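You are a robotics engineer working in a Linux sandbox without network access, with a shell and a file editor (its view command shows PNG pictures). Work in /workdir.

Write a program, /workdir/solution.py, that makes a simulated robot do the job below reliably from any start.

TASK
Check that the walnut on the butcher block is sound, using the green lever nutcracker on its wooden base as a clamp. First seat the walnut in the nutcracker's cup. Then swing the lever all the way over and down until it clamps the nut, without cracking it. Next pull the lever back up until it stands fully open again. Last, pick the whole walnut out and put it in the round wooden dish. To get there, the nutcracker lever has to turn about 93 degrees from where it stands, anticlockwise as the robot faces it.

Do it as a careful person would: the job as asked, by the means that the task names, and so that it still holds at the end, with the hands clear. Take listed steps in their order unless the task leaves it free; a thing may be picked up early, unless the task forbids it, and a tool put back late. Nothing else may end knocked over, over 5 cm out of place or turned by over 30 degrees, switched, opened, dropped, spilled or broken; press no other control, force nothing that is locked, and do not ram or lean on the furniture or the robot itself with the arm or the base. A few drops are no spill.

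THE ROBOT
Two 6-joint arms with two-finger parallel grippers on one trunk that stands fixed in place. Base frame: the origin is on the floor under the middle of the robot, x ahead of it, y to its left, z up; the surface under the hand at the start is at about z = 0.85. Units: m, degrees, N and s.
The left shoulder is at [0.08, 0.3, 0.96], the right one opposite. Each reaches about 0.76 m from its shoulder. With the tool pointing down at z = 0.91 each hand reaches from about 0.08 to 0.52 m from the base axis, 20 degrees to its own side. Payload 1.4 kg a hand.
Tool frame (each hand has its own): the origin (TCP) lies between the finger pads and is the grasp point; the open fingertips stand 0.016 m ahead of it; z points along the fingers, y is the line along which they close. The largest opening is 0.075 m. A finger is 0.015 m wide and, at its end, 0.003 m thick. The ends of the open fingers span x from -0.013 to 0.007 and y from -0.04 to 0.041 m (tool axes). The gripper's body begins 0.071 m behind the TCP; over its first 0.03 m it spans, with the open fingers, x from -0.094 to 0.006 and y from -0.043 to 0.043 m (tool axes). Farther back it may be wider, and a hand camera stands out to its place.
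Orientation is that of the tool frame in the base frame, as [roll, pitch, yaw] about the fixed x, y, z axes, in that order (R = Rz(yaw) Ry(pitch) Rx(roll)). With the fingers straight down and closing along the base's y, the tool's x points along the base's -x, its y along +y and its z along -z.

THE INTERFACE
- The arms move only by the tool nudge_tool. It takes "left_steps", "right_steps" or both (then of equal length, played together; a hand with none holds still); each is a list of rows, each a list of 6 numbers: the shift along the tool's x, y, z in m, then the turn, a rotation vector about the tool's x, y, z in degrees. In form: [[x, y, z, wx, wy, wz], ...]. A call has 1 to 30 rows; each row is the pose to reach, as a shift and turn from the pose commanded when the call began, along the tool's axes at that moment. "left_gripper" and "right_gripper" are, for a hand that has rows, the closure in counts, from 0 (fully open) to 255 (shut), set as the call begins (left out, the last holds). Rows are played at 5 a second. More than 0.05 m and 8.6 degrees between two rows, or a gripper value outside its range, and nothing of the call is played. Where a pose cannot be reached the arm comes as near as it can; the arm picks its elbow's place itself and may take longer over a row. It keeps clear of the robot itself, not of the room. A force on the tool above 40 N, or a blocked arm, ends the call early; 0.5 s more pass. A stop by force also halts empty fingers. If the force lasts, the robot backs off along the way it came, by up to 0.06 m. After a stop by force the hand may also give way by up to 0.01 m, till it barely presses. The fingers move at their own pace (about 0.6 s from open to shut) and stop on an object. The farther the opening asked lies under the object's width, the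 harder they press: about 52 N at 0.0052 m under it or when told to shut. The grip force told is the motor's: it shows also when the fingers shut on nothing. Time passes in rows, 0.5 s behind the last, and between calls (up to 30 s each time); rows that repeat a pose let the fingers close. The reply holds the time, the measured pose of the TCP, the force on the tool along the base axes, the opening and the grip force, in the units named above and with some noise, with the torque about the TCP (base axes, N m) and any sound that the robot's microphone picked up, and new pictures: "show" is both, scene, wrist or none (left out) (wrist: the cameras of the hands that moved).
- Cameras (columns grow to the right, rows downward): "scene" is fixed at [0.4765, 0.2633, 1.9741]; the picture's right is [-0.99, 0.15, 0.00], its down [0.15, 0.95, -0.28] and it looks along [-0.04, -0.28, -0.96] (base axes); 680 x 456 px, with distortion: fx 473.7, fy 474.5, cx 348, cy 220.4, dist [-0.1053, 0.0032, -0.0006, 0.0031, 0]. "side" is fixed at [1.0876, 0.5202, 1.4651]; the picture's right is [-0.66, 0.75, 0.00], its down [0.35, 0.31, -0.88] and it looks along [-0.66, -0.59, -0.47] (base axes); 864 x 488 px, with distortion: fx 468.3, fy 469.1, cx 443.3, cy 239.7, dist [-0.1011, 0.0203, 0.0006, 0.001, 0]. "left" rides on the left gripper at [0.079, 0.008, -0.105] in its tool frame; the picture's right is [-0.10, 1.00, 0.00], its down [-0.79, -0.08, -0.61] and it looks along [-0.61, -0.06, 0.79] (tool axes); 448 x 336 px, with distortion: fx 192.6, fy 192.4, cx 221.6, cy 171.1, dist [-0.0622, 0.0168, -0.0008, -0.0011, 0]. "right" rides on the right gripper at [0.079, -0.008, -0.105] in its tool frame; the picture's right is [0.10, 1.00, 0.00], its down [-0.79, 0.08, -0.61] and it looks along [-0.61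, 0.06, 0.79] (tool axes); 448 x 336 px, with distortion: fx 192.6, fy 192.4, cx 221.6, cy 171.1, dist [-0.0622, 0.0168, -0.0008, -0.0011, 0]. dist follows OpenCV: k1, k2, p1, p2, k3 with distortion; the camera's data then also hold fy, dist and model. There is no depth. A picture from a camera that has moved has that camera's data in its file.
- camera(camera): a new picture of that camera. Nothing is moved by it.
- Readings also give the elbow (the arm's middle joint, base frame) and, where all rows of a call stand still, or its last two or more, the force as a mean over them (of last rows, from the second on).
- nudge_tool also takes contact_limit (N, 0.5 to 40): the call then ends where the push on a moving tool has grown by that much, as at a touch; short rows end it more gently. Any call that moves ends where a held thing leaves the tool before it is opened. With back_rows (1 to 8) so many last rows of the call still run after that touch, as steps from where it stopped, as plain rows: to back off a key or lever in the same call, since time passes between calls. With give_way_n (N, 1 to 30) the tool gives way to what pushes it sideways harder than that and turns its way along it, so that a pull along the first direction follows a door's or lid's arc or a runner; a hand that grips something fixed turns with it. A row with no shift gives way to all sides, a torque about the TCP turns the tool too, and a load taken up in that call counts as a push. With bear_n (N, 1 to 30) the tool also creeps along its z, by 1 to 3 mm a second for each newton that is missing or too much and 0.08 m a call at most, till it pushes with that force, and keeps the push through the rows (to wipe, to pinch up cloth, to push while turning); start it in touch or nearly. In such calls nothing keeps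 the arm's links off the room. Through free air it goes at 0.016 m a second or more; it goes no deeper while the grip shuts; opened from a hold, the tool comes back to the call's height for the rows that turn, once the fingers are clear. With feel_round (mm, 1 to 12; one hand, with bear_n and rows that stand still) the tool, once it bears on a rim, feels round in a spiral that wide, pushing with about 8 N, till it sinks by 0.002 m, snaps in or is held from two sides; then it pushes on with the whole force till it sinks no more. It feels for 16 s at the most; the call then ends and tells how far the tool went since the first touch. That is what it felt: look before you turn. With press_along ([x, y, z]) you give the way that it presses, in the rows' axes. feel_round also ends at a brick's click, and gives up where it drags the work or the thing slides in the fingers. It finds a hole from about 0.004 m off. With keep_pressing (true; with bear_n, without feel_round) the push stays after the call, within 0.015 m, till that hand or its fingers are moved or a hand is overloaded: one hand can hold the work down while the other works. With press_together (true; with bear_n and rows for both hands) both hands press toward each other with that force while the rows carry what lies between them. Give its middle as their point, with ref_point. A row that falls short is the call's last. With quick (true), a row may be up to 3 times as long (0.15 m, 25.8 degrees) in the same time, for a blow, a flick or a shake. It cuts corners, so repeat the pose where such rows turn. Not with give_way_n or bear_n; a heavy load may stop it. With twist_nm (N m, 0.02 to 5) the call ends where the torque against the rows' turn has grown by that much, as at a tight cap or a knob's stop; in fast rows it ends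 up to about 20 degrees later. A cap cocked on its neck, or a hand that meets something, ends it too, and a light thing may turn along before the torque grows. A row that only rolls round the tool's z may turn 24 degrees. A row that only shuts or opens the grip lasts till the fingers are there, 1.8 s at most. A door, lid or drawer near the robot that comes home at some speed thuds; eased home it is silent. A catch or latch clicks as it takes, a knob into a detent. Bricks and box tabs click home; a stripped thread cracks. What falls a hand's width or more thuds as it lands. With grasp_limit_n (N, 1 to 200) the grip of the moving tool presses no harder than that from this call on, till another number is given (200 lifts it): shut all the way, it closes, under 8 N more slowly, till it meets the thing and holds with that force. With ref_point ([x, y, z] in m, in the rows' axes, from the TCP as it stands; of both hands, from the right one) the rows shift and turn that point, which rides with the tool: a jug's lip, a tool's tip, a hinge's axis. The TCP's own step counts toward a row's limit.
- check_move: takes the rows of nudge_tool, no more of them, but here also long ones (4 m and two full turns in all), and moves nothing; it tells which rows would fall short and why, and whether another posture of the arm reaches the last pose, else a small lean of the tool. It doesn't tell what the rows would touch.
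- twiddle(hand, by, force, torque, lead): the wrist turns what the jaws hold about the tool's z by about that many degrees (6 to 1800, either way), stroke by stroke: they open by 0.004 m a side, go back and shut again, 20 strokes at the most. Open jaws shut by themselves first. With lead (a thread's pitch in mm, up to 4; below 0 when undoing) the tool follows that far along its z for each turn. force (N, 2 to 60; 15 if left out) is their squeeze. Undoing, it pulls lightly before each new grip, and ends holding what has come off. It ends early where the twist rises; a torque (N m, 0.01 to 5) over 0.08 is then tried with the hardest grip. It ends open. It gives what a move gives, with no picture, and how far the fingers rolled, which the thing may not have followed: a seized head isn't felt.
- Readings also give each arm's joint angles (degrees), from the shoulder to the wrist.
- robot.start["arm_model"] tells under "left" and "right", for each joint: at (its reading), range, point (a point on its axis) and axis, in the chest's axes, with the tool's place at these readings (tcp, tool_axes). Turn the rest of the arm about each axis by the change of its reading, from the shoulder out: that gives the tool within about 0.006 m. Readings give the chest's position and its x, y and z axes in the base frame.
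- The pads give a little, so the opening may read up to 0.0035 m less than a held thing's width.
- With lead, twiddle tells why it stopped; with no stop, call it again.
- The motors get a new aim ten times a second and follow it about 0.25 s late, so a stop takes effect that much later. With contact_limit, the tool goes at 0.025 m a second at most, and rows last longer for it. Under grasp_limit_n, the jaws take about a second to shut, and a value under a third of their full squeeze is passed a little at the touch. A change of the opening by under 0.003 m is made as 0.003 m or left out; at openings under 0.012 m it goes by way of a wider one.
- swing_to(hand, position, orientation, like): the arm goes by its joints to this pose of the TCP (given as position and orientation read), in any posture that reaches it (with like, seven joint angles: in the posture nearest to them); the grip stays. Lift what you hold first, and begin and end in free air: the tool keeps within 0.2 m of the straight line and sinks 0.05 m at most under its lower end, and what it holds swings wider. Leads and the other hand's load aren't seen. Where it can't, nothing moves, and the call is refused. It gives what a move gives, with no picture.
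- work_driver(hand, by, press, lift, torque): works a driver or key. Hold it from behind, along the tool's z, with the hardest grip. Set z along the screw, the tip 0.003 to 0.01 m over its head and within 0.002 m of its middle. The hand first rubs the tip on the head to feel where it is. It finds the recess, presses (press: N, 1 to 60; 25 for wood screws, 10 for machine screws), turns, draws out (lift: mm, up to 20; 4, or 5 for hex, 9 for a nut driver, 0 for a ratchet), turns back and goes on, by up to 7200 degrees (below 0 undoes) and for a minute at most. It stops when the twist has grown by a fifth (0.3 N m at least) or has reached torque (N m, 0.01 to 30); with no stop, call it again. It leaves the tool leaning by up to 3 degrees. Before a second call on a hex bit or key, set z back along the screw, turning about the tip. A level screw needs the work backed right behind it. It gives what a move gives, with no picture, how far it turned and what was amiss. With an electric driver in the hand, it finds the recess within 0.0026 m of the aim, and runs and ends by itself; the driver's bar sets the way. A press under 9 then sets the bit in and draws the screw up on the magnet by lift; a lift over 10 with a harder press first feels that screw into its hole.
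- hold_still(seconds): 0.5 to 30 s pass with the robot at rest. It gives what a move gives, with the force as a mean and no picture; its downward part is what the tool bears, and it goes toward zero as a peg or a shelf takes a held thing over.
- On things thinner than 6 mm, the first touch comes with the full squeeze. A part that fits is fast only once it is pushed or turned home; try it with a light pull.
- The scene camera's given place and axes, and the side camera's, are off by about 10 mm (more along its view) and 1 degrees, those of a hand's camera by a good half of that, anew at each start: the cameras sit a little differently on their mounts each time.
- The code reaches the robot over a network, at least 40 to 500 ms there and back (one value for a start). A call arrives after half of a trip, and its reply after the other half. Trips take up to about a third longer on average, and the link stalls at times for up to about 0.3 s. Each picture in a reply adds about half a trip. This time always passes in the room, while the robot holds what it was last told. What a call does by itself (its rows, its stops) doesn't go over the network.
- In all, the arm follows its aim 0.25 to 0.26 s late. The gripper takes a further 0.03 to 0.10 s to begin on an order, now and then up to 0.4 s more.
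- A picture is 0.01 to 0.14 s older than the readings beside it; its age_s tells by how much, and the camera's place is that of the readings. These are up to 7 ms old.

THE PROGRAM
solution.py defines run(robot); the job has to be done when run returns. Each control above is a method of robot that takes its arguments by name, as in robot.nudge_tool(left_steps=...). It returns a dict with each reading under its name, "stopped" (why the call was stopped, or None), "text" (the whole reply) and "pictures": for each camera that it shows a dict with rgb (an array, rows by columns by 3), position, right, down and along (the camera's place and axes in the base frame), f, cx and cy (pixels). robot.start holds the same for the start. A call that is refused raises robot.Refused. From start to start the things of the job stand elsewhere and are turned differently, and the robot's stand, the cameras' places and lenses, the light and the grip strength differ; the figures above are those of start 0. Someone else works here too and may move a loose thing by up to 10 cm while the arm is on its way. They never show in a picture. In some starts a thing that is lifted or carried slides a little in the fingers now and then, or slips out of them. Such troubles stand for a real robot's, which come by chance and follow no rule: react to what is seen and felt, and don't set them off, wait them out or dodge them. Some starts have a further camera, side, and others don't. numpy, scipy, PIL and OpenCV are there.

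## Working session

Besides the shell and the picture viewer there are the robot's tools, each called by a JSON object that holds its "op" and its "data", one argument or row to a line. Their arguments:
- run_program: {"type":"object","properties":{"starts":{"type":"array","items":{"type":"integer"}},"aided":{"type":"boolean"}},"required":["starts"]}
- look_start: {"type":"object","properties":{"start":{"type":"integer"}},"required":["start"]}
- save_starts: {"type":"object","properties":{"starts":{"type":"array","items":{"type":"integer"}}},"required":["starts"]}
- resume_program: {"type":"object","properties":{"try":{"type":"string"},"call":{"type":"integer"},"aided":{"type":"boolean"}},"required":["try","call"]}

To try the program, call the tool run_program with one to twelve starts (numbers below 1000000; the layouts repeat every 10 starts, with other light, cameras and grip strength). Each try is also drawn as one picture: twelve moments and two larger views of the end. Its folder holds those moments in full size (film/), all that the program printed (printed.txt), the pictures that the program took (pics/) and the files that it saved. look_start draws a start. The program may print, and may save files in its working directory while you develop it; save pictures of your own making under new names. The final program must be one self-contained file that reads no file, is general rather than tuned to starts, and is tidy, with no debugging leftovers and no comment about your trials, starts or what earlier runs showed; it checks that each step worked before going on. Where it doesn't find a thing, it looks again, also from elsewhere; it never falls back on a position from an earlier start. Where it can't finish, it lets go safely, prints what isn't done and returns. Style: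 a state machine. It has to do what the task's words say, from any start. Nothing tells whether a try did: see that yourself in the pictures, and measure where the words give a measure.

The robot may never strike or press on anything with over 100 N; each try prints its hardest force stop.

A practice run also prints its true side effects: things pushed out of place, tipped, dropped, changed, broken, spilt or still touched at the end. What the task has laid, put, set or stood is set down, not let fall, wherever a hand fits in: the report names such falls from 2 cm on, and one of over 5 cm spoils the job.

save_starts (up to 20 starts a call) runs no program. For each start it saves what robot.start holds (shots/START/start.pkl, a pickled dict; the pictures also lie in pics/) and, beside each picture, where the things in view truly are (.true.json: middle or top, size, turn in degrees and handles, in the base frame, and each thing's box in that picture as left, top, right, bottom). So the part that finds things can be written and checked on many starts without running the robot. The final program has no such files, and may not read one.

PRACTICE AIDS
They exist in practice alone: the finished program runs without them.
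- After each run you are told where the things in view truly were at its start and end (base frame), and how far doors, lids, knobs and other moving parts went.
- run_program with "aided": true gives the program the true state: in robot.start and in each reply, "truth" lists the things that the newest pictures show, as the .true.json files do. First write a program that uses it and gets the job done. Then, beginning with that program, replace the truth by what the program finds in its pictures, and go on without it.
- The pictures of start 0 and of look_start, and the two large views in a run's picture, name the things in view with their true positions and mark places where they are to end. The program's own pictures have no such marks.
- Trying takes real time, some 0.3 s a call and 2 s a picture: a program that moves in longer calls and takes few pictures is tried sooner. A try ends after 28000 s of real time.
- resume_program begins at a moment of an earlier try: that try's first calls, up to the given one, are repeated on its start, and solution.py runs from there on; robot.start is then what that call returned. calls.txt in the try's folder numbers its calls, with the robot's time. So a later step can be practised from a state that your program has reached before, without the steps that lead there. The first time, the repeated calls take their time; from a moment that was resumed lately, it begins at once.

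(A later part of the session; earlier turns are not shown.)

```bash
cd /workdir; ls; wc -l src/*.py; cat build.sh; cat src/a_base.py src/b_view.py
```

```text
__pycache__
build.sh
calls.py
clear.py
data.py
dev.py
dim.pkl
fd.pkl
fit.py
kin.py
lib.py
main.py
nutdev.py
nutset.pkl
ov.py
pics
rows.pkl
runs
shots
solution.py
src
start0
t1.py
t10.py
t11.py
t12.py
t13.py
t14.py
t15.py
t2.py
t3.py
t4.py
t5.py
t6.py
t7.py
t8.py
t9.py
v
wrap.py
  178 src/a_base.py
  186 src/b_view.py
   73 src/c_find.py
  303 src/d_arm.py
  256 src/e_job.py
  996 total
cd /workdir; cat src/*.py > main.py
"""Check a walnut in a lever nutcracker, then put it in the wooden dish.

The fixed cameras give rough places. Each hand then corrects its own pose by fitting the
outlines of its fingers and of the nutcracker in its own pictures, and a small planner picks
grips and paths that keep clear of the standing lever. The job itself is the state machine Job.
"""
import itertools

import cv2
import numpy as np
from scipy.spatial.transform import Rotation

# Sizes in m, angles in degrees. The nutcracker's frame has its origin on the table under the
# cup's middle and its x along the board, away from the hinge.
TABLE = 0.85
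BOARD_X, BOARD_Y, BOARD_TOP = (-0.08, 0.24), (-0.05, 0.05), 0.0167
CUP_X, CUP_Y, CUP_FLOOR, CUP_RIM = (-0.0252, 0.0252), (-0.0267, 0.0267), 0.021, 0.030
HINGE = (-0.038, 0.0, 0.055)
LEVER_OPEN, LEVER_ON_NUT = 95.0, 2.0
HANDLE, HANDLE_SLANT, HANDLE_RADIUS = (0.228, 0.0, 0.028), 7.0, 0.012
DISH_RADIUS, DISH_RIM, DISH_FLOOR_RADIUS, DISH_FLOOR = 0.085, 0.032, 0.058, 0.0045
NUT_RADIUS = 0.0145
SHOULDER, REACH = (0.08, 0.3), 0.66
MAX_OPENING, HOVER = 0.075, 0.03
UP = np.array([0.0, 0.0, 1.0])


class Setback(Exception):
    """A step did not work; the job goes on from a fresh look at the table."""


# ---------------------------------------------------------------- geometry

def ramp(x, zero, one):
    return np.clip((x - zero) / (one - zero), 0, 1)


def turn(vector):
    return Rotation.from_rotvec(vector).as_matrix()


def turn_vector(matrix):
    return Rotation.from_matrix(matrix).as_rotvec()


def about(axis, degrees):
    return Rotation.from_euler(axis, degrees, degrees=True).as_matrix()


def pose(position=(0, 0, 0), rotation=np.eye(3)):
    result = np.eye(4)
    result[:3, :3], result[:3, 3] = rotation, position
    return result


def inverse(frame):
    return pose(-frame[:3, :3].T @ frame[:3, 3], frame[:3, :3].T)


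def apply(frame, points):
    return np.asarray(points) @ frame[:3, :3].T + frame[:3, 3]


def shifted(frame, shift):
    return pose(frame[:3, 3] + shift, frame[:3, :3])


def displaced(frame, change):
    """The frame shifted by change[:3] and turned about its own origin by change[3:]."""
    return pose(frame[:3, 3] + change[:3], turn(change[3:]) @ frame[:3, :3])


def difference(to, start):
    """The change that displaces start to to."""
    return np.r_[to[:3, 3] - start[:3, 3], turn_vector(to[:3, :3] @ start[:3, :3].T)]


def between(start, to, step, degrees=6.0):
    """Evenly spaced poses after start, up to and including to."""
    change = difference(to, start)
    count = max(1, int(np.ceil(max(np.linalg.norm(change[:3]) / step,
                                   np.degrees(np.linalg.norm(change[3:])) / degrees))))
    return [displaced(start, change * k / count) for k in range(1, count + 1)]


def pointing(heading, tilt):
    """Tool axes for fingers that close level and lean from straight down toward heading."""
    return about("z", heading) @ about("y", -tilt) @ np.diag([-1.0, 1.0, -1.0])


def lever_frame(angle):
    return pose(HINGE, about("y", -angle))


# ---------------------------------------------------------------- shapes, as convex parts

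def box(xs, ys, zs):
    return np.array(list(itertools.product(xs, ys, zs)), float)


def rounded_box(xs, ys, zs, corner, edge):
    levels = [(zs[0], edge), (zs[0] + 0.3 * edge, 0.3 * edge), (zs[0] + edge, 0),
              (zs[1] - edge, 0), (zs[1] - 0.3 * edge, 0.3 * edge), (zs[1], edge)]
    centres = [(xs[1] - corner, ys[1] - corner), (xs[0] + corner, ys[1] - corner),
               (xs[0] + corner, ys[0] + corner), (xs[1] - corner, ys[0] + corner)]
    return np.array([(x + (corner - inset) * np.cos(a), y + (corner - inset) * np.sin(a), z)
                     for z, inset in levels for k, (x, y) in enumerate(centres)
                     for a in np.radians(90 * k + np.arange(0, 91, 30))])


def rod(start, end, radius):
    along = np.subtract(end, start)
    across = np.cross(along, (0, 1, 0)) / np.linalg.norm(along)
    angles = np.arange(12) * np.pi / 6
    ring = radius * (np.outer(np.cos(angles), across) + np.outer(np.sin(angles), (0, 1, 0)))
    return np.vstack([ring + start, ring + end])


POSTS = ((-0.0486, -0.0274), (-0.0165, 0.0165), (BOARD_TOP, 0.066))
LEVER_BAR = ((-0.005, 0.147), (-0.0075, 0.0075), (-0.0057, 0.0057))
LEVER_JAW = ((0.0186, 0.0575), (-0.019, 0.019), (-0.0057, 0.001))
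LEVER_CRANK = ((0.144, 0, 0), (0.184, 0, 0.0307), 0.0056)
LEVER_HANDLE = ((0.187, 0, 0.023), (0.269, 0, 0.033), HANDLE_RADIUS)


def lever_parts(angle):
    frame = lever_frame(angle)
    return [("green", apply(frame, box(*LEVER_BAR))), ("green", apply(frame, box(*LEVER_JAW))),
            ("green", apply(frame, rod(*LEVER_CRANK))), ("cover", apply(frame, rod(*LEVER_HANDLE)))]


def base_parts():
    return [("board", rounded_box(BOARD_X, BOARD_Y, (0, BOARD_TOP), 0.0056, 0.0055)),
            ("green", rounded_box(CUP_X, CUP_Y, (0.016, CUP_RIM), 0.009, 0.0033))] + [
        ("green", box(POSTS[0], (side * 0.011, side * POSTS[1][1]), POSTS[2])) for side in (-1, 1)]


def dish_parts():
    angles = np.arange(36) * np.pi / 18
    rings = [np.c_[radius * np.cos(angles), radius * np.sin(angles), np.full(36, z)]
             for radius, z in ((DISH_RADIUS, DISH_RIM - 0.002), (DISH_FLOOR_RADIUS, 0))]
    return [("board", np.vstack(rings))]


def finger_parts(opening):
    """The two fingers in the tool's frame; sections are z, front x, back x, inner y, outer y."""
    sections = [(0.016, 0.0059, -0.0057, 0.0, 0.0029), (-0.0131, 0.0067, -0.0343, 0.0014, 0.0077),
                (-0.055, 0.007, -0.06, 0.0014, 0.0249)]
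    parts = [("cover", box((-0.094, 0.012), (-0.08, 0.08), (-0.085, -0.047)))]
    for side in (-1, 1):
        rings = [[(x, side * (opening / 2 + y), z) for x, y in
                  ((front, inner), (front, outer), (back, inner), (back, inner + 0.002))]
                 for z, front, back, inner, outer in sections]
        parts += [("finger", np.array(a + b)) for a, b in zip(rings, rings[1:])]
    return parts


def ball(centre, radius):
    points = box(*[(-1, 0.001, 1)] * 3)
    return centre + radius * points / np.maximum(np.linalg.norm(points, axis=1, keepdims=True), 1)


def hand_balls(opening):
    """Rows of x, y, z, radius in the tool's frame that cover the hand and its camera.

    The fingertips have a negative radius, since they are meant to come close to things."""
    balls = [(x, y, -0.085, 0.015) for x in (-0.008, -0.044, -0.08) for y in (-0.03, 0, 0.03)]
    balls += [(-0.044, 0, z, 0.031) for z in (-0.11, -0.14, -0.17)]
    balls += [(0.082, 0, -0.11, 0.018), (0.05, 0, -0.115, 0.008), (0.02, 0, -0.12, 0.008)]
    for back in np.arange(0, 0.081, 0.008):
        far = np.interp(back, (0, 0.05, 0.068), (-0.007, -0.056, -0.094))
        thick = np.interp(back, (0, 0.03, 0.075), (0.003, 0.008, 0.028))
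        radius = np.interp(back, (0, 0.016), (-0.008, 0.001))
        balls += [(x, side * (opening / 2 + y), 0.016 - back, radius) for side in (-1, 1)
                  for x in np.linspace(0.006, far, 3 + int(back / 0.012)) for y in (0, thick)]
    return np.array(balls)


# ---------------------------------------------------------------- pictures and outline fitting

class View:
    """A picture, its camera model and colour maps. from_world maps the room to the camera."""

    def __init__(self, picture):
        axes = np.array([picture["right"], picture["down"], picture["along"]], float).T
        self.from_world = inverse(pose(picture["position"], turn(turn_vector(axes))))
        self.focal = np.array([picture["f"], picture.get("fy", picture["f"])], float)
        self.centre = np.array([picture["cx"], picture["cy"]], float)
        self.dist = np.array(picture.get("dist", np.zeros(5)), float)
        self.rgb = cv2.GaussianBlur(np.asarray(picture["rgb"], np.float32), (0, 0), 0.7)
        self.log = np.log(self.rgb + 8)
        r, g, b = np.moveaxis(cv2.GaussianBlur(self.rgb, (0, 0), 0.6), -1, 0)
        self.hue = np.degrees(np.arctan2(3 ** 0.5 * (g - b), 2 * r - g - b))
        self.wood = ramp((r - b) / (r + b + 10), 0.2, 0.35) * ramp(self.hue, 8, 15) * ramp(self.hue, 60, 50)
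        self.grey = ramp((r - b) / (r + 10), 0.45, 0.2) * ramp(g, 200, 160)
        green_red = self.log[..., 1] - self.log[..., 0]
        lit_wood = (self.wood > 0.9) & (r > 70)
        of_wood = np.median(green_red[lit_wood]) if lit_wood.sum() > 500 else -0.45
        self.green = (ramp(green_red - of_wood, 0.18, 0.5) * ramp(g, 190, 130)
                      * (0.5 + 0.5 * ramp(self.log[..., 1] - self.log[..., 2], 0, 0.15)))
        self.covers = []

    def pixels(self, points):
        """Pixel places of points given in the camera's frame."""
        depth = np.maximum(points[..., 2], 1e-3)
        x, y = points[..., 0] / depth, points[..., 1] / depth
        k1, k2, p1, p2, k3 = self.dist
        r2 = np.minimum(x * x + y * y, 2.7 * (192 / self.focal[0]) ** 0.7)
        gain = 1 + r2 * (k1 + r2 * (k2 + r2 * k3))
        return np.stack([x * gain + 2 * p1 * x * y + p2 * (r2 + 2 * x * x),
                         y * gain + p1 * (r2 + 2 * y * y) + 2 * p2 * x * y], -1) * self.focal + self.centre

    def project(self, points):
        return self.pixels(apply(self.from_world, points))

    def shows(self, pixels):
        return np.all((pixels > 3) & (pixels < np.array(self.hue.shape[::-1]) - 4), axis=-1)

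    @staticmethod
    def sample(image, pixels):
        flat = np.clip(pixels, -10, 5000).reshape(-1, 2).astype(np.float32)
        grid = np.vstack([flat, np.zeros((256 - len(flat) % 256, 2), np.float32)]).reshape(-1, 256, 2)
        values = cv2.remap(image, grid, None, cv2.INTER_LINEAR, borderMode=cv2.BORDER_REPLICATE)
        return values.reshape((-1,) + image.shape[2:])[:len(flat)].reshape(pixels.shape[:-1] + image.shape[2:])

    def flat(self, points):
        """Pixel places without the lens's distortion, where straight edges stay straight."""
        return points[..., :2] / np.maximum(points[..., 2:], 0.01) * self.focal[0]

    def hull(self, vertices):
        """Corner indices, outward edge normals and edge offsets of a convex part's outline."""
        corners = self.flat(vertices).astype(np.float32)
        order = cv2.convexHull(corners, returnPoints=False)[:, 0]
        corners = corners[order]
        edges = np.roll(corners, -1, 0) - corners
        normals = np.c_[edges[:, 1], -edges[:, 0]] / (np.linalg.norm(edges, axis=1, keepdims=True) + 1e-9)
        normals *= np.sign(((corners - corners.mean(0)) * normals).sum())
        return order, normals, (corners * normals).sum(1)

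    def uncovered(self, points, margin=3):
        """Which points, given in the camera's frame, lie clear of all that covers the view."""
        flat, clear = self.flat(points), np.ones(points.shape[:-1], bool)
        for vertices in self.covers:
            if (vertices[:, 2] > 0.02).all():
                _, normals, offsets = self.hull(vertices)
                clear &= (flat @ normals.T - offsets).max(-1) > margin
        return clear

    def outline(self, parts, to_camera, spacing):
        """Points on the visible outline of the parts, with their pixels, normals and kinds."""
        placed = [(kind, own, apply(to_camera, own)) for kind, own in parts]
        placed = [(kind, own, seen, self.hull(seen)) for kind, own, seen in placed if (seen[:, 2] > 0.02).sum() > 2]
        found = [(np.zeros((0, 3)), np.zeros((0, 2)), np.zeros((0, 2)), np.zeros(0, str))]
        for kind, own, seen, (order, normals, _) in placed:
            if kind == "cover":
                continue
            following = np.roll(order, -1)
            lengths = np.linalg.norm(self.flat(seen[following]) - self.flat(seen[order]), axis=1)
            ends = np.r_[0, np.cumsum(np.clip(lengths, 1e-6, 600))]
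            at = np.arange(spacing / 2, ends[-1], spacing)
            edge = np.searchsorted(ends, at) - 1
            a, b, normal = order[edge], following[edge], normals[edge]
            part = (at - ends[edge]) / np.diff(ends)[edge]
            near, far = np.maximum(seen[a, 2], 0.04), np.maximum(seen[b, 2], 0.04)
            points = own[a] + (own[b] - own[a]) * (part * near / (part * near + (1 - part) * far))[:, None]
            there = apply(to_camera, points)
            pixels = self.pixels(there)
            keep = (there[:, 2] > 0.03) & self.shows(pixels) & self.uncovered(there)
            for other_kind, other, _, (_, other_normals, offsets) in placed:
                if other is not own and other_kind != "board":
                    outside = ((self.flat(there) + 2.5 * normal) @ other_normals.T - offsets).max(1)
                    keep &= outside > (0 if other_kind == kind else 3)
            along = self.pixels(there + 1e-4 * np.c_[-normal[:, 1], normal[:, 0], 0 * at]) - pixels
            along /= np.linalg.norm(along, axis=1, keepdims=True) + 1e-12
            found.append((points[keep], pixels[keep], np.c_[along[:, 1], -along[:, 0]][keep],
                          np.full(keep.sum(), kind)))
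        return [np.concatenate(column) for column in zip(*found)]

    def contrast(self, kinds, inner, outer):
        """From 0 to 1: how well pixel pairs match the two sides of each kind of outline."""
        result = np.zeros(inner.shape[:-1], np.float32)
        for kind in set(kinds):
            chosen = kinds == kind
            a, b = inner[chosen], outer[chosen]
            if kind == "green":
                match = self.sample(self.green, a) - self.sample(self.green, b)
            elif kind == "board":
                match = (ramp(self.sample(self.hue, a) - self.sample(self.hue, b), 0.5, 4)
                         * self.sample(self.wood, a) * self.sample(self.wood, b))
            else:
                red_in, red_out = self.sample(self.log, a)[..., 0], self.sample(self.log, b)[..., 0]
                match = np.maximum(ramp(red_out - red_in, 0.15, 0.6) * ramp(red_in, 5.0, 4.6),
                                   (self.sample(self.grey, a) - self.sample(self.grey, b)) * self.sample(self.wood, b))
            result[chosen] = np.clip(match, 0, 1)
        return result

    def nearest_edges(self, pixels, normals, kinds, reach):
        """For each outline point, the offset along its normal of the best edge, and its match."""
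        offsets = np.arange(-reach - 1, reach + 1.01, 0.5)
        normal = normals[:, None]
        line = pixels[:, None] + normal * offsets[:, None]
        inner, outer = line - 0.75 * normal, line + 0.75 * normal
        slope = np.where((kinds == "board")[:, None],
                         np.maximum(self.sample(self.hue, inner) - self.sample(self.hue, outer), 0),
                         np.linalg.norm(self.sample(self.rgb, inner) - self.sample(self.rgb, outer), axis=-1))
        match = self.contrast(kinds, line - 2 * normal, line + 2 * normal)
        peak = np.zeros(slope.shape, bool)
        peak[:, 1:-1] = (slope[:, 1:-1] >= slope[:, 2:]) & (slope[:, 1:-1] > slope[:, :-2])
        score = peak * match * np.sqrt(slope) * np.exp(-0.5 * (offsets / (reach + 1)) ** 2)
        row, best = np.arange(len(score)), np.clip(score.argmax(1), 1, len(offsets) - 2)
        before, top, after = slope[row, best - 1], slope[row, best], slope[row, best + 1]
        fine = np.clip(0.25 * (after - before) / (2 * top - before - after + 1e-6), -0.25, 0.25)
        return offsets[best] + fine, match[row, best] * (score[row, best] > 0)


def fit_outline(view, parts, placement, prior):
    """Find the change, of covariance prior, for which placement(change) lays the parts on the picture.

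    Returns the change, its covariance, and the number and share of outline points that fit."""
    size, stiffness = len(prior), np.linalg.inv(prior)

    def pixels_and_slopes(change, points):
        pixels = view.pixels(apply(placement(change), points))
        return pixels, np.stack([view.pixels(apply(placement(change + 1e-5 * unit), points)) - pixels
                                 for unit in np.eye(size)], -1) / 1e-5

    def trust(points, kinds):
        """The board's lower edges often lie in shade."""
        return np.where(kinds == "board", np.where(points[:, 2] < BOARD_TOP / 2, 0.1, 0.5), 1.0)

    change = np.zeros(size)
    draws = np.random.default_rng(0).standard_normal((2000, size)) @ np.linalg.cholesky(prior).T
    draws[0] = 0
    for scale, width in ((1.2, 6), (0.4, 4), (0.15, 3)):
        points, _, normals, kinds = view.outline(parts, placement(change), 6)
        if len(points) < 8:
            return np.zeros(size), prior, 0, 0.0
        pixels, slopes = pixels_and_slopes(change, points)
        tried = pixels[:, None] + np.einsum("nik,ck->nci", slopes, scale * draws)
        match = view.contrast(kinds, tried - 0.6 * width * normals[:, None], tried + width * normals[:, None])
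        changes = change + scale * draws
        score = trust(points, kinds) @ (match * view.shows(tried)) - 0.5 * ((changes @ stiffness) * changes).sum(1)
        change = changes[score.argmax()]
    for reach in (6, 5, 4, 3, 2, 2):
        points, pixels, normals, kinds = view.outline(parts, placement(change), 3)
        if len(points) < 8:
            return np.zeros(size), prior, 0, 0.0
        offsets, match = view.nearest_edges(pixels, normals, kinds, reach)
        edges = pixels + normals * offsets[:, None]
        for _ in range(3):
            pixels, slopes = pixels_and_slopes(change, points)
            rows, miss = np.einsum("ni,nik->nk", normals, slopes), ((edges - pixels) * normals).sum(1)
            weight = 0.5 * match * trust(points, kinds) / (1 + (miss / (0.4 * reach)) ** 2) ** 2
            information = rows.T @ (rows * weight[:, None]) + stiffness
            change = change + np.linalg.solve(information, rows.T @ (weight * miss) - stiffness @ change)
    fits = (match > 0.3) & (np.abs(miss) < 1.3)
    return change, np.linalg.inv(information), int(fits.sum()), np.average(fits, weights=trust(points, kinds))


def spread(shift, degrees):
    """Covariance of a change of pose, from the standard deviations of its parts."""
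    return np.diag(np.r_[np.broadcast_to(shift, 3), np.radians(np.broadcast_to(degrees, 3))] ** 2)
```

```bash
cd /workdir; cat src/c_find.py; cat wrap.py
```

```text
# ---------------------------------------------------------------- finding things

CELL = 0.004
PLAN = np.stack(np.meshgrid(np.arange(0.25, 0.9, CELL), np.arange(-0.7, 0.7, CELL), indexing="ij"), -1)
PATCH = np.stack(np.meshgrid(*[np.arange(-65, 66) * CELL] * 2, indexing="ij"), -1)


def in_reach(points):
    return np.hypot(points[..., 0] - SHOULDER[0], np.abs(points[..., 1]) - SHOULDER[1]) < REACH


def plan_maps(view, height):
    """Where the picture, laid on the plane at this height over the table, shows pale wood and green."""
    pixels = view.project(np.dstack([PLAN, np.full(PLAN.shape[:2], TABLE + height)]))
    hue, wood, green = (view.sample(image, pixels) * view.shows(pixels) for image in (view.hue, view.wood, view.green))
    top = (wood > 0.9).astype(np.float32)
    around = cv2.blur(hue * top, (81, 81)) / (cv2.blur(top, (81, 81)) + 1e-3)
    return (ramp(hue - around, 0, 2.5) * wood).astype(np.float32), green.astype(np.float32)


def mean_under(image, mask):
    return cv2.filter2D(image, -1, mask.astype(np.float32) / mask.sum(), borderType=cv2.BORDER_CONSTANT)


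def peak(score):
    return score.max(), PLAN.reshape(-1, 2)[score.argmax()]


def find_cracker(view, lever):
    """The nutcracker's frame, or None. The view's pose is corrected to agree with it."""
    pale, green = plan_maps(view, BOARD_TOP)
    found = []
    for yaw in range(0, 360, 5):
        points = np.dstack([PATCH @ about("z", yaw)[:2, :2], np.zeros(PATCH.shape[:2])])
        board = box_distance(points, BOARD_X, BOARD_Y, (-1, 1))
        metal = box_distance(points, (POSTS[0][0], CUP_X[1]), CUP_Y, (-1, 1))
        score = (mean_under(pale, (board < 0) & (metal > 0.005)) - mean_under(pale, (board > 0.004) & (board < 0.02))
                 + 0.5 * mean_under(green, metal < 0))
        found.append((*peak(score), yaw))
    _, place, yaw = max(found, key=lambda entry: entry[0])
    frame = pose(np.r_[place, TABLE], about("z", yaw))
    change, _, count, share = fit_outline(view, base_parts() + lever_parts(lever),
                                          lambda c: view.from_world @ displaced(frame, c),
                                          spread((0.006, 0.006, 0.015), (0.8, 0.8, 2.5)))
    view.fit = count, share
    if count < 60 or share < 0.45:
        return None
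    level = displaced(frame, change * (1, 1, 0, 0, 0, 1))
    view.from_world = view.from_world @ displaced(frame, change) @ inverse(level)
    return level


def fit_dish(view, centre, doubt):
    """The dish's middle near this guess, and the share of its outline that fits."""
    change, _, count, share = fit_outline(view, dish_parts(), lambda c: view.from_world @ pose(centre + c),
                                          np.diag([doubt, doubt, 0.004]) ** 2)
    return centre + change * (1, 1, 0), share * (count > 20)


def find_dish(view, cracker):
    """The middle of the round wooden dish's foot, or None."""
    pale, _ = plan_maps(view, 0.7 * DISH_RIM)
    points = np.dstack([PLAN, np.full(PLAN.shape[:2], TABLE)])
    from_board = box_distance(apply(inverse(cracker), points), BOARD_X, BOARD_Y, (-1, 1))
    pale[from_board < 0.006] = 0
    radius = np.linalg.norm(PATCH, axis=-1) / DISH_RADIUS
    score = mean_under(pale, (radius > 0.5) & (radius < 0.97)) - mean_under(pale, (radius > 1.08) & (radius < 1.3))
    match, place = peak(score * (from_board > 0.05) * in_reach(points))
    centre, share = fit_dish(view, np.r_[place, TABLE], 0.006)
    view.fit = match, share
    return centre if match > 0.3 and share > 0.3 else None
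# development wrapper: records what the program sees, optionally stubs finders with the truth
import sys, pickle, time, numpy as np
sys.path.insert(0,'/workdir')
import main as m
np.set_printoptions(precision=4,suppress=True,linewidth=170)
U=np.r_[[1000]*3,[57.3]*3]
def say(*a):
    with open('trace.txt','a') as f: print(*a,file=f)
class Rec:
    def __init__(s,robot):
        s._r=robot;s.start=robot.start;s.Refused=robot.Refused;s.truth={};s.note(robot.start);s.n=0;s.clock=0;s.state='';s.views=[];s.pic=None;s.calls=[]
    def note(s,r):
        for x in r.get('truth') or []: s.truth[x['name']]=x
    def __getattr__(s,name):
        f=getattr(s._r,name)
        def g(**k):
            r=f(**k);s.n+=1;s.note(r);s.clock=r.get('clock',s.clock)
            if name=='camera': s.pic=r['pictures'][k['camera']];s.cam=k['camera']
            s.calls.append((s.n,s.state,name,k,{a:b for a,b in r.items() if a!='pictures'}))
            if r.get('stopped') : say('   STOPPED',r['stopped'])
            if 'ound' in r.get('text','') and name!='camera': say('   text',s.n,[l for l in r['text'].split('\n') if 'ound' in l])
            return r
        return g
def run(robot,stubs=(),patch=None):
    rb=Rec(robot)
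    def keep(kind,view,**k):
        rb.views.append(dict(kind=kind,state=rb.state,n=rb.n,cam=rb.cam,pic=rb.pic,from_world=view.from_world.copy(),covers=view.covers,truth=dict(rb.truth),**k))
    look=m.Arm.look
    def look2(a,*x,**k):
        e0,d0=a.error.copy(),a.doubt.copy();nut=None if a.room.nut is None else a.room.nut.copy()
        v=look(a,*x,**k)
        say('   look',rb.n,a.side,'fit',v.fit[0],'%.2f'%v.fit[1],'err',(a.error*U).round(1),'sd',(np.sqrt(np.diag(a.doubt))*U).round(1))
        keep('look',v,located=v.located,read=a.read(),error0=e0,doubt0=d0,error=a.error.copy(),doubt=a.doubt.copy(),mount=a.mount,opening=a.opening,held=a.held,nut=nut,cracker=a.room.cracker,lever=a.room.lever,dish=a.room.dish)
        return v
    m.Arm.look=look2
    settle=m.Arm.settle
    def settle2(a,t,*x,**k):
        n=rb.n;r=settle(a,t,*x,**k)
        if rb.n>n: say('   settle',rb.n,'calls',rb.n-n,'miss',(m.difference(t,a.where())*U).round(1),'lead',(m.difference(a.command,a.read())*U).round(1)[:3],'F',a.reply[a.side+'_force'],'op',a.opening,'nut',rb.truth.get('walnut',{}).get('centre'))
        return r
    m.Arm.settle=settle2
    lean=m.Job.lean_on_stop
    def lean2(j,*x):
        r=lean(j,*x);a=j.arm;say('   lean cmd %.1f is %.1f'%(j.room.lever,r),a.reply[a.side+'_force'],a.opening,a.reply[a.side+'_joint angles']);return r
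    m.Job.lean_on_stop=lean2
    if 'scene' in stubs:
        def survey_table(view,room):
            keep('scene',view)
            if 'side' in rb.start['pictures']:
                r=rb.camera(camera='side');keep('scene',m.View(r['pictures']['side']))
            T=rb.truth;c=T['nutcracker cup']
            room.cracker=m.pose(c['top'][:2]+[m.TABLE],m.about('z',c['yaw']))
            room.lever=T['nutcracker lever']['now'];room.dish=np.array(T['nut dish']['centre']);room.nut=room.resting(np.array(T['walnut']['centre']))
        m.survey_table=survey_table
    if 'nut' in stubs:
        m.locate_nut=lambda arm,view,near: arm.room.resting(np.array(rb.truth['walnut']['centre']))
    for name in [n for n in('prepare','survey','search','decide','pick','place','take_handle','clamp','reopen','recover','finish','give_up') if hasattr(m.Job,n)]:
        def mk(f,name):
            def g(self):
                rb.state=name;say('%s call %d t=%.1f'%(name,rb.n,rb.clock),'nut',self.room.nut,'true',rb.truth.get('walnut',{}).get('centre'),'lever',rb.truth.get('nutcracker lever',{}).get('now'))
                try: return f(self)
                except m.Setback as e: say('   SETBACK',e);raise
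            g.__name__=name;return g
        setattr(m.Job,name,mk(getattr(m.Job,name),name))
    if patch: patch(m,rb)
    try: m.run(rb)
    finally:
        pickle.dump(dict(start=robot.start,views=rb.views,calls=rb.calls),open('log.pkl','wb'))
```

```bash
cd /workdir; cat src/d_arm.py
```

```text
# ---------------------------------------------------------------- the room and the arms

def box_distance(points, xs, ys, zs):
    low, high = np.array([xs, ys, zs]).T
    beyond = np.maximum(low - points, points - high)
    return np.linalg.norm(np.maximum(beyond, 0), axis=-1) + np.minimum(beyond.max(-1), 0)


def rod_distance(points, start, end, radius):
    along = np.subtract(end, start)
    part = np.clip((points - start) @ along / (along @ along), 0, 1)
    return np.linalg.norm(points - start - part[..., None] * along, axis=-1) - radius


class Room:
    """What is believed about the table: the nutcracker's frame, its lever, the dish and the nut."""

    def __init__(self):
        self.cracker = self.dish = self.nut = None
        self.lever = LEVER_OPEN

    def cracker_parts(self):
        return base_parts() + lever_parts(self.lever)

    def on_cracker(self, points):
        return apply(inverse(self.cracker), points)

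    def floor(self, points):
        """Height of the surface on which a nut would lie at these places."""
        x, y, _ = np.moveaxis(self.on_cracker(points), -1, 0)
        height = np.where((x > BOARD_X[0]) & (x < BOARD_X[1]) & (abs(y) < BOARD_Y[1]), BOARD_TOP, 0.0)
        height = np.where((abs(x) < CUP_X[1]) & (abs(y) < CUP_Y[1]), CUP_FLOOR, height)
        return TABLE + np.where(self.from_dish(points) < DISH_RADIUS, DISH_FLOOR, height)

    def from_dish(self, points):
        if self.dish is None:
            return np.full(np.shape(points)[:-1], 1.0)
        return np.linalg.norm(np.asarray(points)[..., :2] - self.dish[:2], axis=-1)

    def in_cup(self, point):
        return np.abs(self.on_cracker(point)[:2]).max() < 0.016

    def resting(self, point):
        """The middle of a nut that lies at this place."""
        return np.r_[point[:2], self.floor(point) + NUT_RADIUS]

    def gap(self, balls, with_lever=True):
        """The least distance of the balls from the table, the nutcracker and the dish."""
        points = self.on_cracker(balls[..., :3])
        profile = np.stack([self.from_dish(balls[..., :3]), points[..., 2]], -1)
        gaps = [points[..., 2], box_distance(points, BOARD_X, BOARD_Y, (-1, BOARD_TOP)),
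                box_distance(points, CUP_X, CUP_Y, (-1, CUP_RIM)), box_distance(points, *POSTS),
                rod_distance(profile, (0, DISH_FLOOR), (DISH_FLOOR_RADIUS, DISH_FLOOR), 0),
                rod_distance(profile, (DISH_FLOOR_RADIUS, DISH_FLOOR), (DISH_RADIUS, DISH_RIM), 0.002)]
        if with_lever:
            points = apply(inverse(lever_frame(self.lever)), points)
            gaps += [box_distance(points, *LEVER_BAR), box_distance(points, *LEVER_JAW),
                     rod_distance(points, *LEVER_CRANK), rod_distance(points, *LEVER_HANDLE)]
        return (np.minimum.reduce(gaps) - balls[..., 3]).min(-1)


class Kinematics:
    """One arm's joints, for whole lists of poses at a time."""

    def __init__(self, start, side):
        model = start["arm_model"][side]
        chest = pose(start["chest position"], np.array(start["chest axes"], float).T)
        used = np.linalg.norm(model["axis"], axis=1) > 0.5
        self.rest, self.limits = np.radians(model["at"])[used], np.radians(model["range"])[used]
        self.points = apply(chest, model["point"])[used]
        axes = (np.array(model["axis"]) @ chest[:3, :3].T)[used]
        self.axes = axes / np.linalg.norm(axes, axis=1, keepdims=True)
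        self.tool = chest @ pose(model["tcp"], turn(turn_vector(np.array(model["tool_axes"]).T)))

    def forward(self, angles):
        """Tool poses, and each joint's point and axis."""
        frames = np.tile(np.eye(4), (len(angles), 1, 1))
        points, axes = [], []
        for point, axis, change in zip(self.points, self.axes, (angles - self.rest).T):
            points.append(frames[:, :3, :3] @ point + frames[:, :3, 3])
            axes.append(frames[:, :3, :3] @ axis)
            step = np.tile(np.eye(4), (len(angles), 1, 1))
            step[:, :3, :3] = turn(np.outer(change, axis))
            step[:, :3, 3] = point - step[:, :3, :3] @ point
            frames = frames @ step
        return frames @ self.tool, np.stack(points, 1), np.stack(axes, 1)

    def solve(self, poses):
        """For each pose: degrees left to the nearest joint limit (below 0 if out of reach),
        the elbow's bend, and balls that cover the wrist and the forearm."""
        angles = np.tile(self.rest, (len(poses), 1))
        for _ in range(30):
            tools, points, axes = self.forward(angles)
            miss = np.c_[poses[:, :3, 3] - tools[:, :3, 3],
                         0.2 * turn_vector(poses[:, :3, :3] @ tools[:, :3, :3].transpose(0, 2, 1))]
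            if np.abs(miss).max() < 2e-4:
                break
            slopes = np.concatenate([np.cross(axes, tools[:, None, :3, 3] - points), 0.2 * axes], -1)
            step = np.linalg.solve(slopes @ slopes.transpose(0, 2, 1) + 1e-4 * np.eye(6), slopes @ miss[..., None])[..., 0]
            angles = np.clip(angles + step / np.maximum(1, np.abs(step).max(1, keepdims=True) / 0.4), *self.limits.T)
        spare = np.degrees(np.minimum(angles - self.limits[:, 0], self.limits[:, 1] - angles).min(1))
        motor = axes[:, 4] * np.sign(self.axes[4, 0])
        balls = [(points[:, 4] + out * motor, 0.032) for out in (0, 0.035)]
        balls += [(points[:, 3] + part * (points[:, 2] - points[:, 3]), 0.045) for part in np.linspace(0, 1, 6)]
        balls = np.stack([np.c_[centre, np.full(len(poses), radius)] for centre, radius in balls], 1)
        return np.where(np.abs(miss).max(1) < 1e-3, spare, -1), np.degrees(angles[:, 2]), balls


class Arm:
    """One arm. Its methods take true poses; error is the true pose less the one that is read."""

    def __init__(self, robot, side, room):
        self.robot, self.side, self.room = robot, side, room
        self.sign = 1 if side == "left" else -1
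        self.kinematics = Kinematics(robot.start, side)
        self.reply = robot.start
        self.command, self.command_known = self.read(), True
        self.error, self.doubt = np.zeros(6), spread((0.025, 0.025, 0.012), 3.5)
        self.located = False
        self.mount = None
        self.held = None
        self.parked = False

    def read(self):
        return pose(self.reply[self.side + "_position"], about("xyz", self.reply[self.side + "_orientation"]))

    def where(self):
        return displaced(self.read(), self.error)

    @property
    def opening(self):
        return self.reply[self.side + "_opening"]

    def holds_nut(self):
        return 0.02 < self.opening < 0.042 and self.reply[self.side + "_gripper_force"] > 3

    # -- moving

    def play(self, commands, **options):
        """Send the motors through these poses."""
        self.parked = False
        for first in range(0, len(commands), 30):
            part, before = commands[first:first + 30], self.read()
            steps = [inverse(self.command) @ command for command in part]
            rows = [np.r_[step[:3, 3], np.degrees(turn_vector(step[:3, :3]))].tolist() for step in steps]
            self.reply = self.robot.nudge_tool(**{self.side + "_steps": rows}, show="none", **options)
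            moved = difference(self.read(), before)
            growth = min(1, 0.0005 + (2.5 * np.linalg.norm(moved[:3]) + 0.4 * np.linalg.norm(moved[3:])) ** 2)
            self.doubt = self.doubt + growth * (spread(0.016, 2.5) - self.doubt * self.located)
            if self.reply["stopped"] or "out of reach" in self.reply["text"]:
                self.command, self.command_known = self.read(), False
                raise Setback(f"the {self.side} arm fell short: {self.reply['stopped'] or 'out of reach'}")
            self.command = part[-1]
        if self.held is not None and not self.holds_nut():
            raise Setback("the walnut slipped out of the fingers")

    def follow(self, poses, step=0.02):
        """Move along straight lines through these true poses."""
        corners = [self.command] + [displaced(target, -self.error) for target in poses]
        self.play([row for a, b in zip(corners, corners[1:]) if not np.allclose(a, b)
                   for row in between(a, b, step)])

    def settle(self, target, tolerance, tries=4):
        """Bring the tool onto a pose nearby, leading the command as far as the joints' friction asks."""
        aim = displaced(target, -self.error)
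        for _ in range(tries):
            miss = difference(aim, self.read())
            if (np.abs(miss[:3]) < tolerance).all() and np.linalg.norm(miss[3:]) < 0.03:
                break
            miss[:3] *= np.abs(miss[:3]) > 0.5 * np.asarray(tolerance)
            lead = difference(displaced(self.command, miss), aim)
            lead /= max(1, np.linalg.norm(lead[:3]) / 0.016, np.linalg.norm(lead[3:]) / 0.06)
            rows = between(self.command, displaced(aim, lead), 0.008, 3)
            self.play(rows + rows[-1:])
        return np.linalg.norm(aim[:3, 3] - self.read()[:3, 3])

    def rise(self):
        above = shifted(self.where(), HOVER * UP)
        self.follow([above], 0.008)
        self.settle(above, 0.003, 2)

    def set_fingers(self, opening, force=200):
        closure = int(round(255 * (1 - opening / MAX_OPENING)))
        self.play([self.command] * (3 if opening else 6), **{self.side + "_gripper": closure, "grasp_limit_n": force})

    # -- planning

    def hand_gap(self, poses, balls, with_lever=True):
        """For each true pose, the gap between the room and these balls that ride with the tool."""
        placed = np.tile(balls, (len(poses), 1, 1))
        placed[..., :3] = balls[:, :3] @ poses[:, :3, :3].transpose(0, 2, 1) + poses[:, None, :3, 3]
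        return self.room.gap(placed, with_lever)

    def assess(self, poses, balls, with_lever=True):
        """For each true pose: degrees left to a joint limit, the elbow's bend, and the gap to the room."""
        spare, elbow, arm = self.kinematics.solve(np.array([displaced(p, -self.error) for p in poses]))
        arm[..., :3] += self.error[:3]
        return spare, elbow, np.minimum(self.room.gap(arm, with_lever), self.hand_gap(poses, balls, with_lever))

    def best_grip(self, centre, hold, opening):
        """The best pose that has the tool's point hold at centre, and its worth (below 0: none fits)."""
        reach = centre - self.kinematics.points[0]
        straight = np.degrees(np.arctan2(reach[1], reach[0]))
        aside, tilt = box(range(-70, 71, 5), range(20, 61, 4), [0])[:, :2].T
        poses = np.array([pose(centre - axes @ hold, axes) for axes in map(pointing, straight + aside, tilt)])
        balls = hand_balls(opening)
        low, high = (self.assess(np.array([shifted(p, up * UP) for p in poses]), balls) for up in (0, HOVER))
        spare, elbow, gap = np.minimum(low, high)
        clear = self.hand_gap(poses, balls[balls[:, 3] > 0])
        worth = (1000 * np.minimum(clear, 0.02) + 0.25 * np.minimum(elbow, 50) + 0.2 * np.minimum(spare, 20)
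                 - 0.1 * tilt - 0.03 * np.abs(aside))
        worth[(spare < 3) | (elbow < 28) | (gap < 0.004)] = -1
        return poses[worth.argmax()], worth.max()

    def balls(self):
        balls = hand_balls(self.opening)
        return balls if self.held is None else np.vstack([balls, np.r_[self.held, NUT_RADIUS + 0.002]])

    def vantage(self, grip):
        """A pose near the grip that is well clear of everything and has the work in view."""
        shifts = box((0, -0.025, -0.05), (0, 0.025, -0.025, 0.05, -0.05), (0.04, 0.055, 0.07))
        poses = np.array([shifted(grip, shift) for shift in shifts])
        spare, elbow, gap = self.assess(poses, self.balls())
        worth = np.minimum(gap, 0.045) - 0.15 * np.linalg.norm(shifts, axis=1) - (spare < 4) - (elbow < 30)
        return poses[worth.argmax()]

    def travel(self, target, step=0.025):
        """Go to a pose by the shortest of a set of detours that keeps clear of the room."""
        start, balls = self.where(), self.balls()
        detours = box((0, -0.04, -0.08, -0.13), (0, 0.05, -0.05), (0, 0.025, 0.06))
        routes = [[start, shifted(start, a), shifted(target, b), target] for a in detours for b in detours]
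        routes.sort(key=lambda route: np.linalg.norm(np.diff([p[:3, 3] for p in route], axis=0), axis=1).sum())
        _, _, end_gaps = self.assess(np.array([start, target]), balls)
        known = {}

        def free(a, b):
            key = a.tobytes() + b.tobytes()
            if key not in known:
                poses = np.array(between(a, b, 0.015, 8))
                spare, elbow, gap = self.assess(poses, balls)
                away = [np.linalg.norm(poses[:, :3, 3] - end[:3, 3], axis=1) for end in (start, target)]
                wanted = np.minimum(0.02, np.minimum(*[g - 0.003 + 0.15 * d for g, d in zip(end_gaps, away)]))
                known[key] = (gap >= wanted).all() and (spare >= 0).all() and (elbow > 18).all()
            return known[key]

        for route in routes:
            if free(*route[:2]) and free(*route[2:]) and free(*route[1:3]):
                self.follow(route[1:], step)
                if self.settle(target, 0.008, 2) > 0.012:
                    raise Setback(f"the {self.side} arm did not get where it was sent")
                return
        raise Setback(f"the {self.side} arm has no free way")

    def park_pose(self, out=0.40):
        return pose((0.26, self.sign * out, TABLE + 0.15), pointing(self.sign * 20, 20))

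    def park(self):
        """Go out of the fixed cameras' way; there a command that was lost track of is set anew."""
        if not self.parked:
            self.travel(self.park_pose(), 0.035)
            if not self.command_known:
                self.command, self.command_known = self.read(), True
                angles = Rotation.from_matrix(self.command[:3, :3]).as_euler("xyz", degrees=True)
                self.reply = self.robot.swing_to(hand=self.side, position=self.command[:3, 3].tolist(),
                                                 orientation=angles.tolist())
            self.parked = True

    # -- seeing

    def picture(self):
        return self.robot.camera(camera=self.side)["pictures"][self.side]

    def calibrate_mount(self):
        """Find from the fingers' outline how the camera truly sits on the hand."""
        view = View(self.picture())
        given = inverse(inverse(self.read()) @ inverse(view.from_world))
        change, _, count, share = fit_outline(view, finger_parts(self.opening),
                                              lambda c: pose(c[:3], turn(c[3:])) @ given,
                                              spread((0.004, 0.004, 0.008), 0.5))
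        self.mount = pose(change[:3], turn(change[3:])) @ given
        return count > 60 and share > 0.75

    def look(self):
        """Take a picture, and correct the hand's pose by the nutcracker in it if that shows."""
        view, read = View(self.picture()), self.read()
        view.covers = [apply(self.mount, vertices) for _, vertices in finger_parts(self.opening)]
        hand_covers = list(view.covers)
        if self.held is not None:
            view.covers.append(apply(self.mount, ball(self.held, 0.024)))
        elif self.room.nut is not None:
            view.covers.append(apply(self.mount @ inverse(self.where()), ball(self.room.nut, 0.024)))
        change, doubt, count, share = fit_outline(
            view, self.room.cracker_parts(),
            lambda c: self.mount @ inverse(displaced(read, self.error + c)) @ self.room.cracker, self.doubt)
        view.located = count > 25 and share > 0.5
        if view.located:
            self.located = True
            self.error, self.doubt = self.error + change, doubt + spread(0.0006, 0.25)
        view.from_world, view.covers = self.mount @ inverse(self.where()), hand_covers
        view.fit = count, share
        return view
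```

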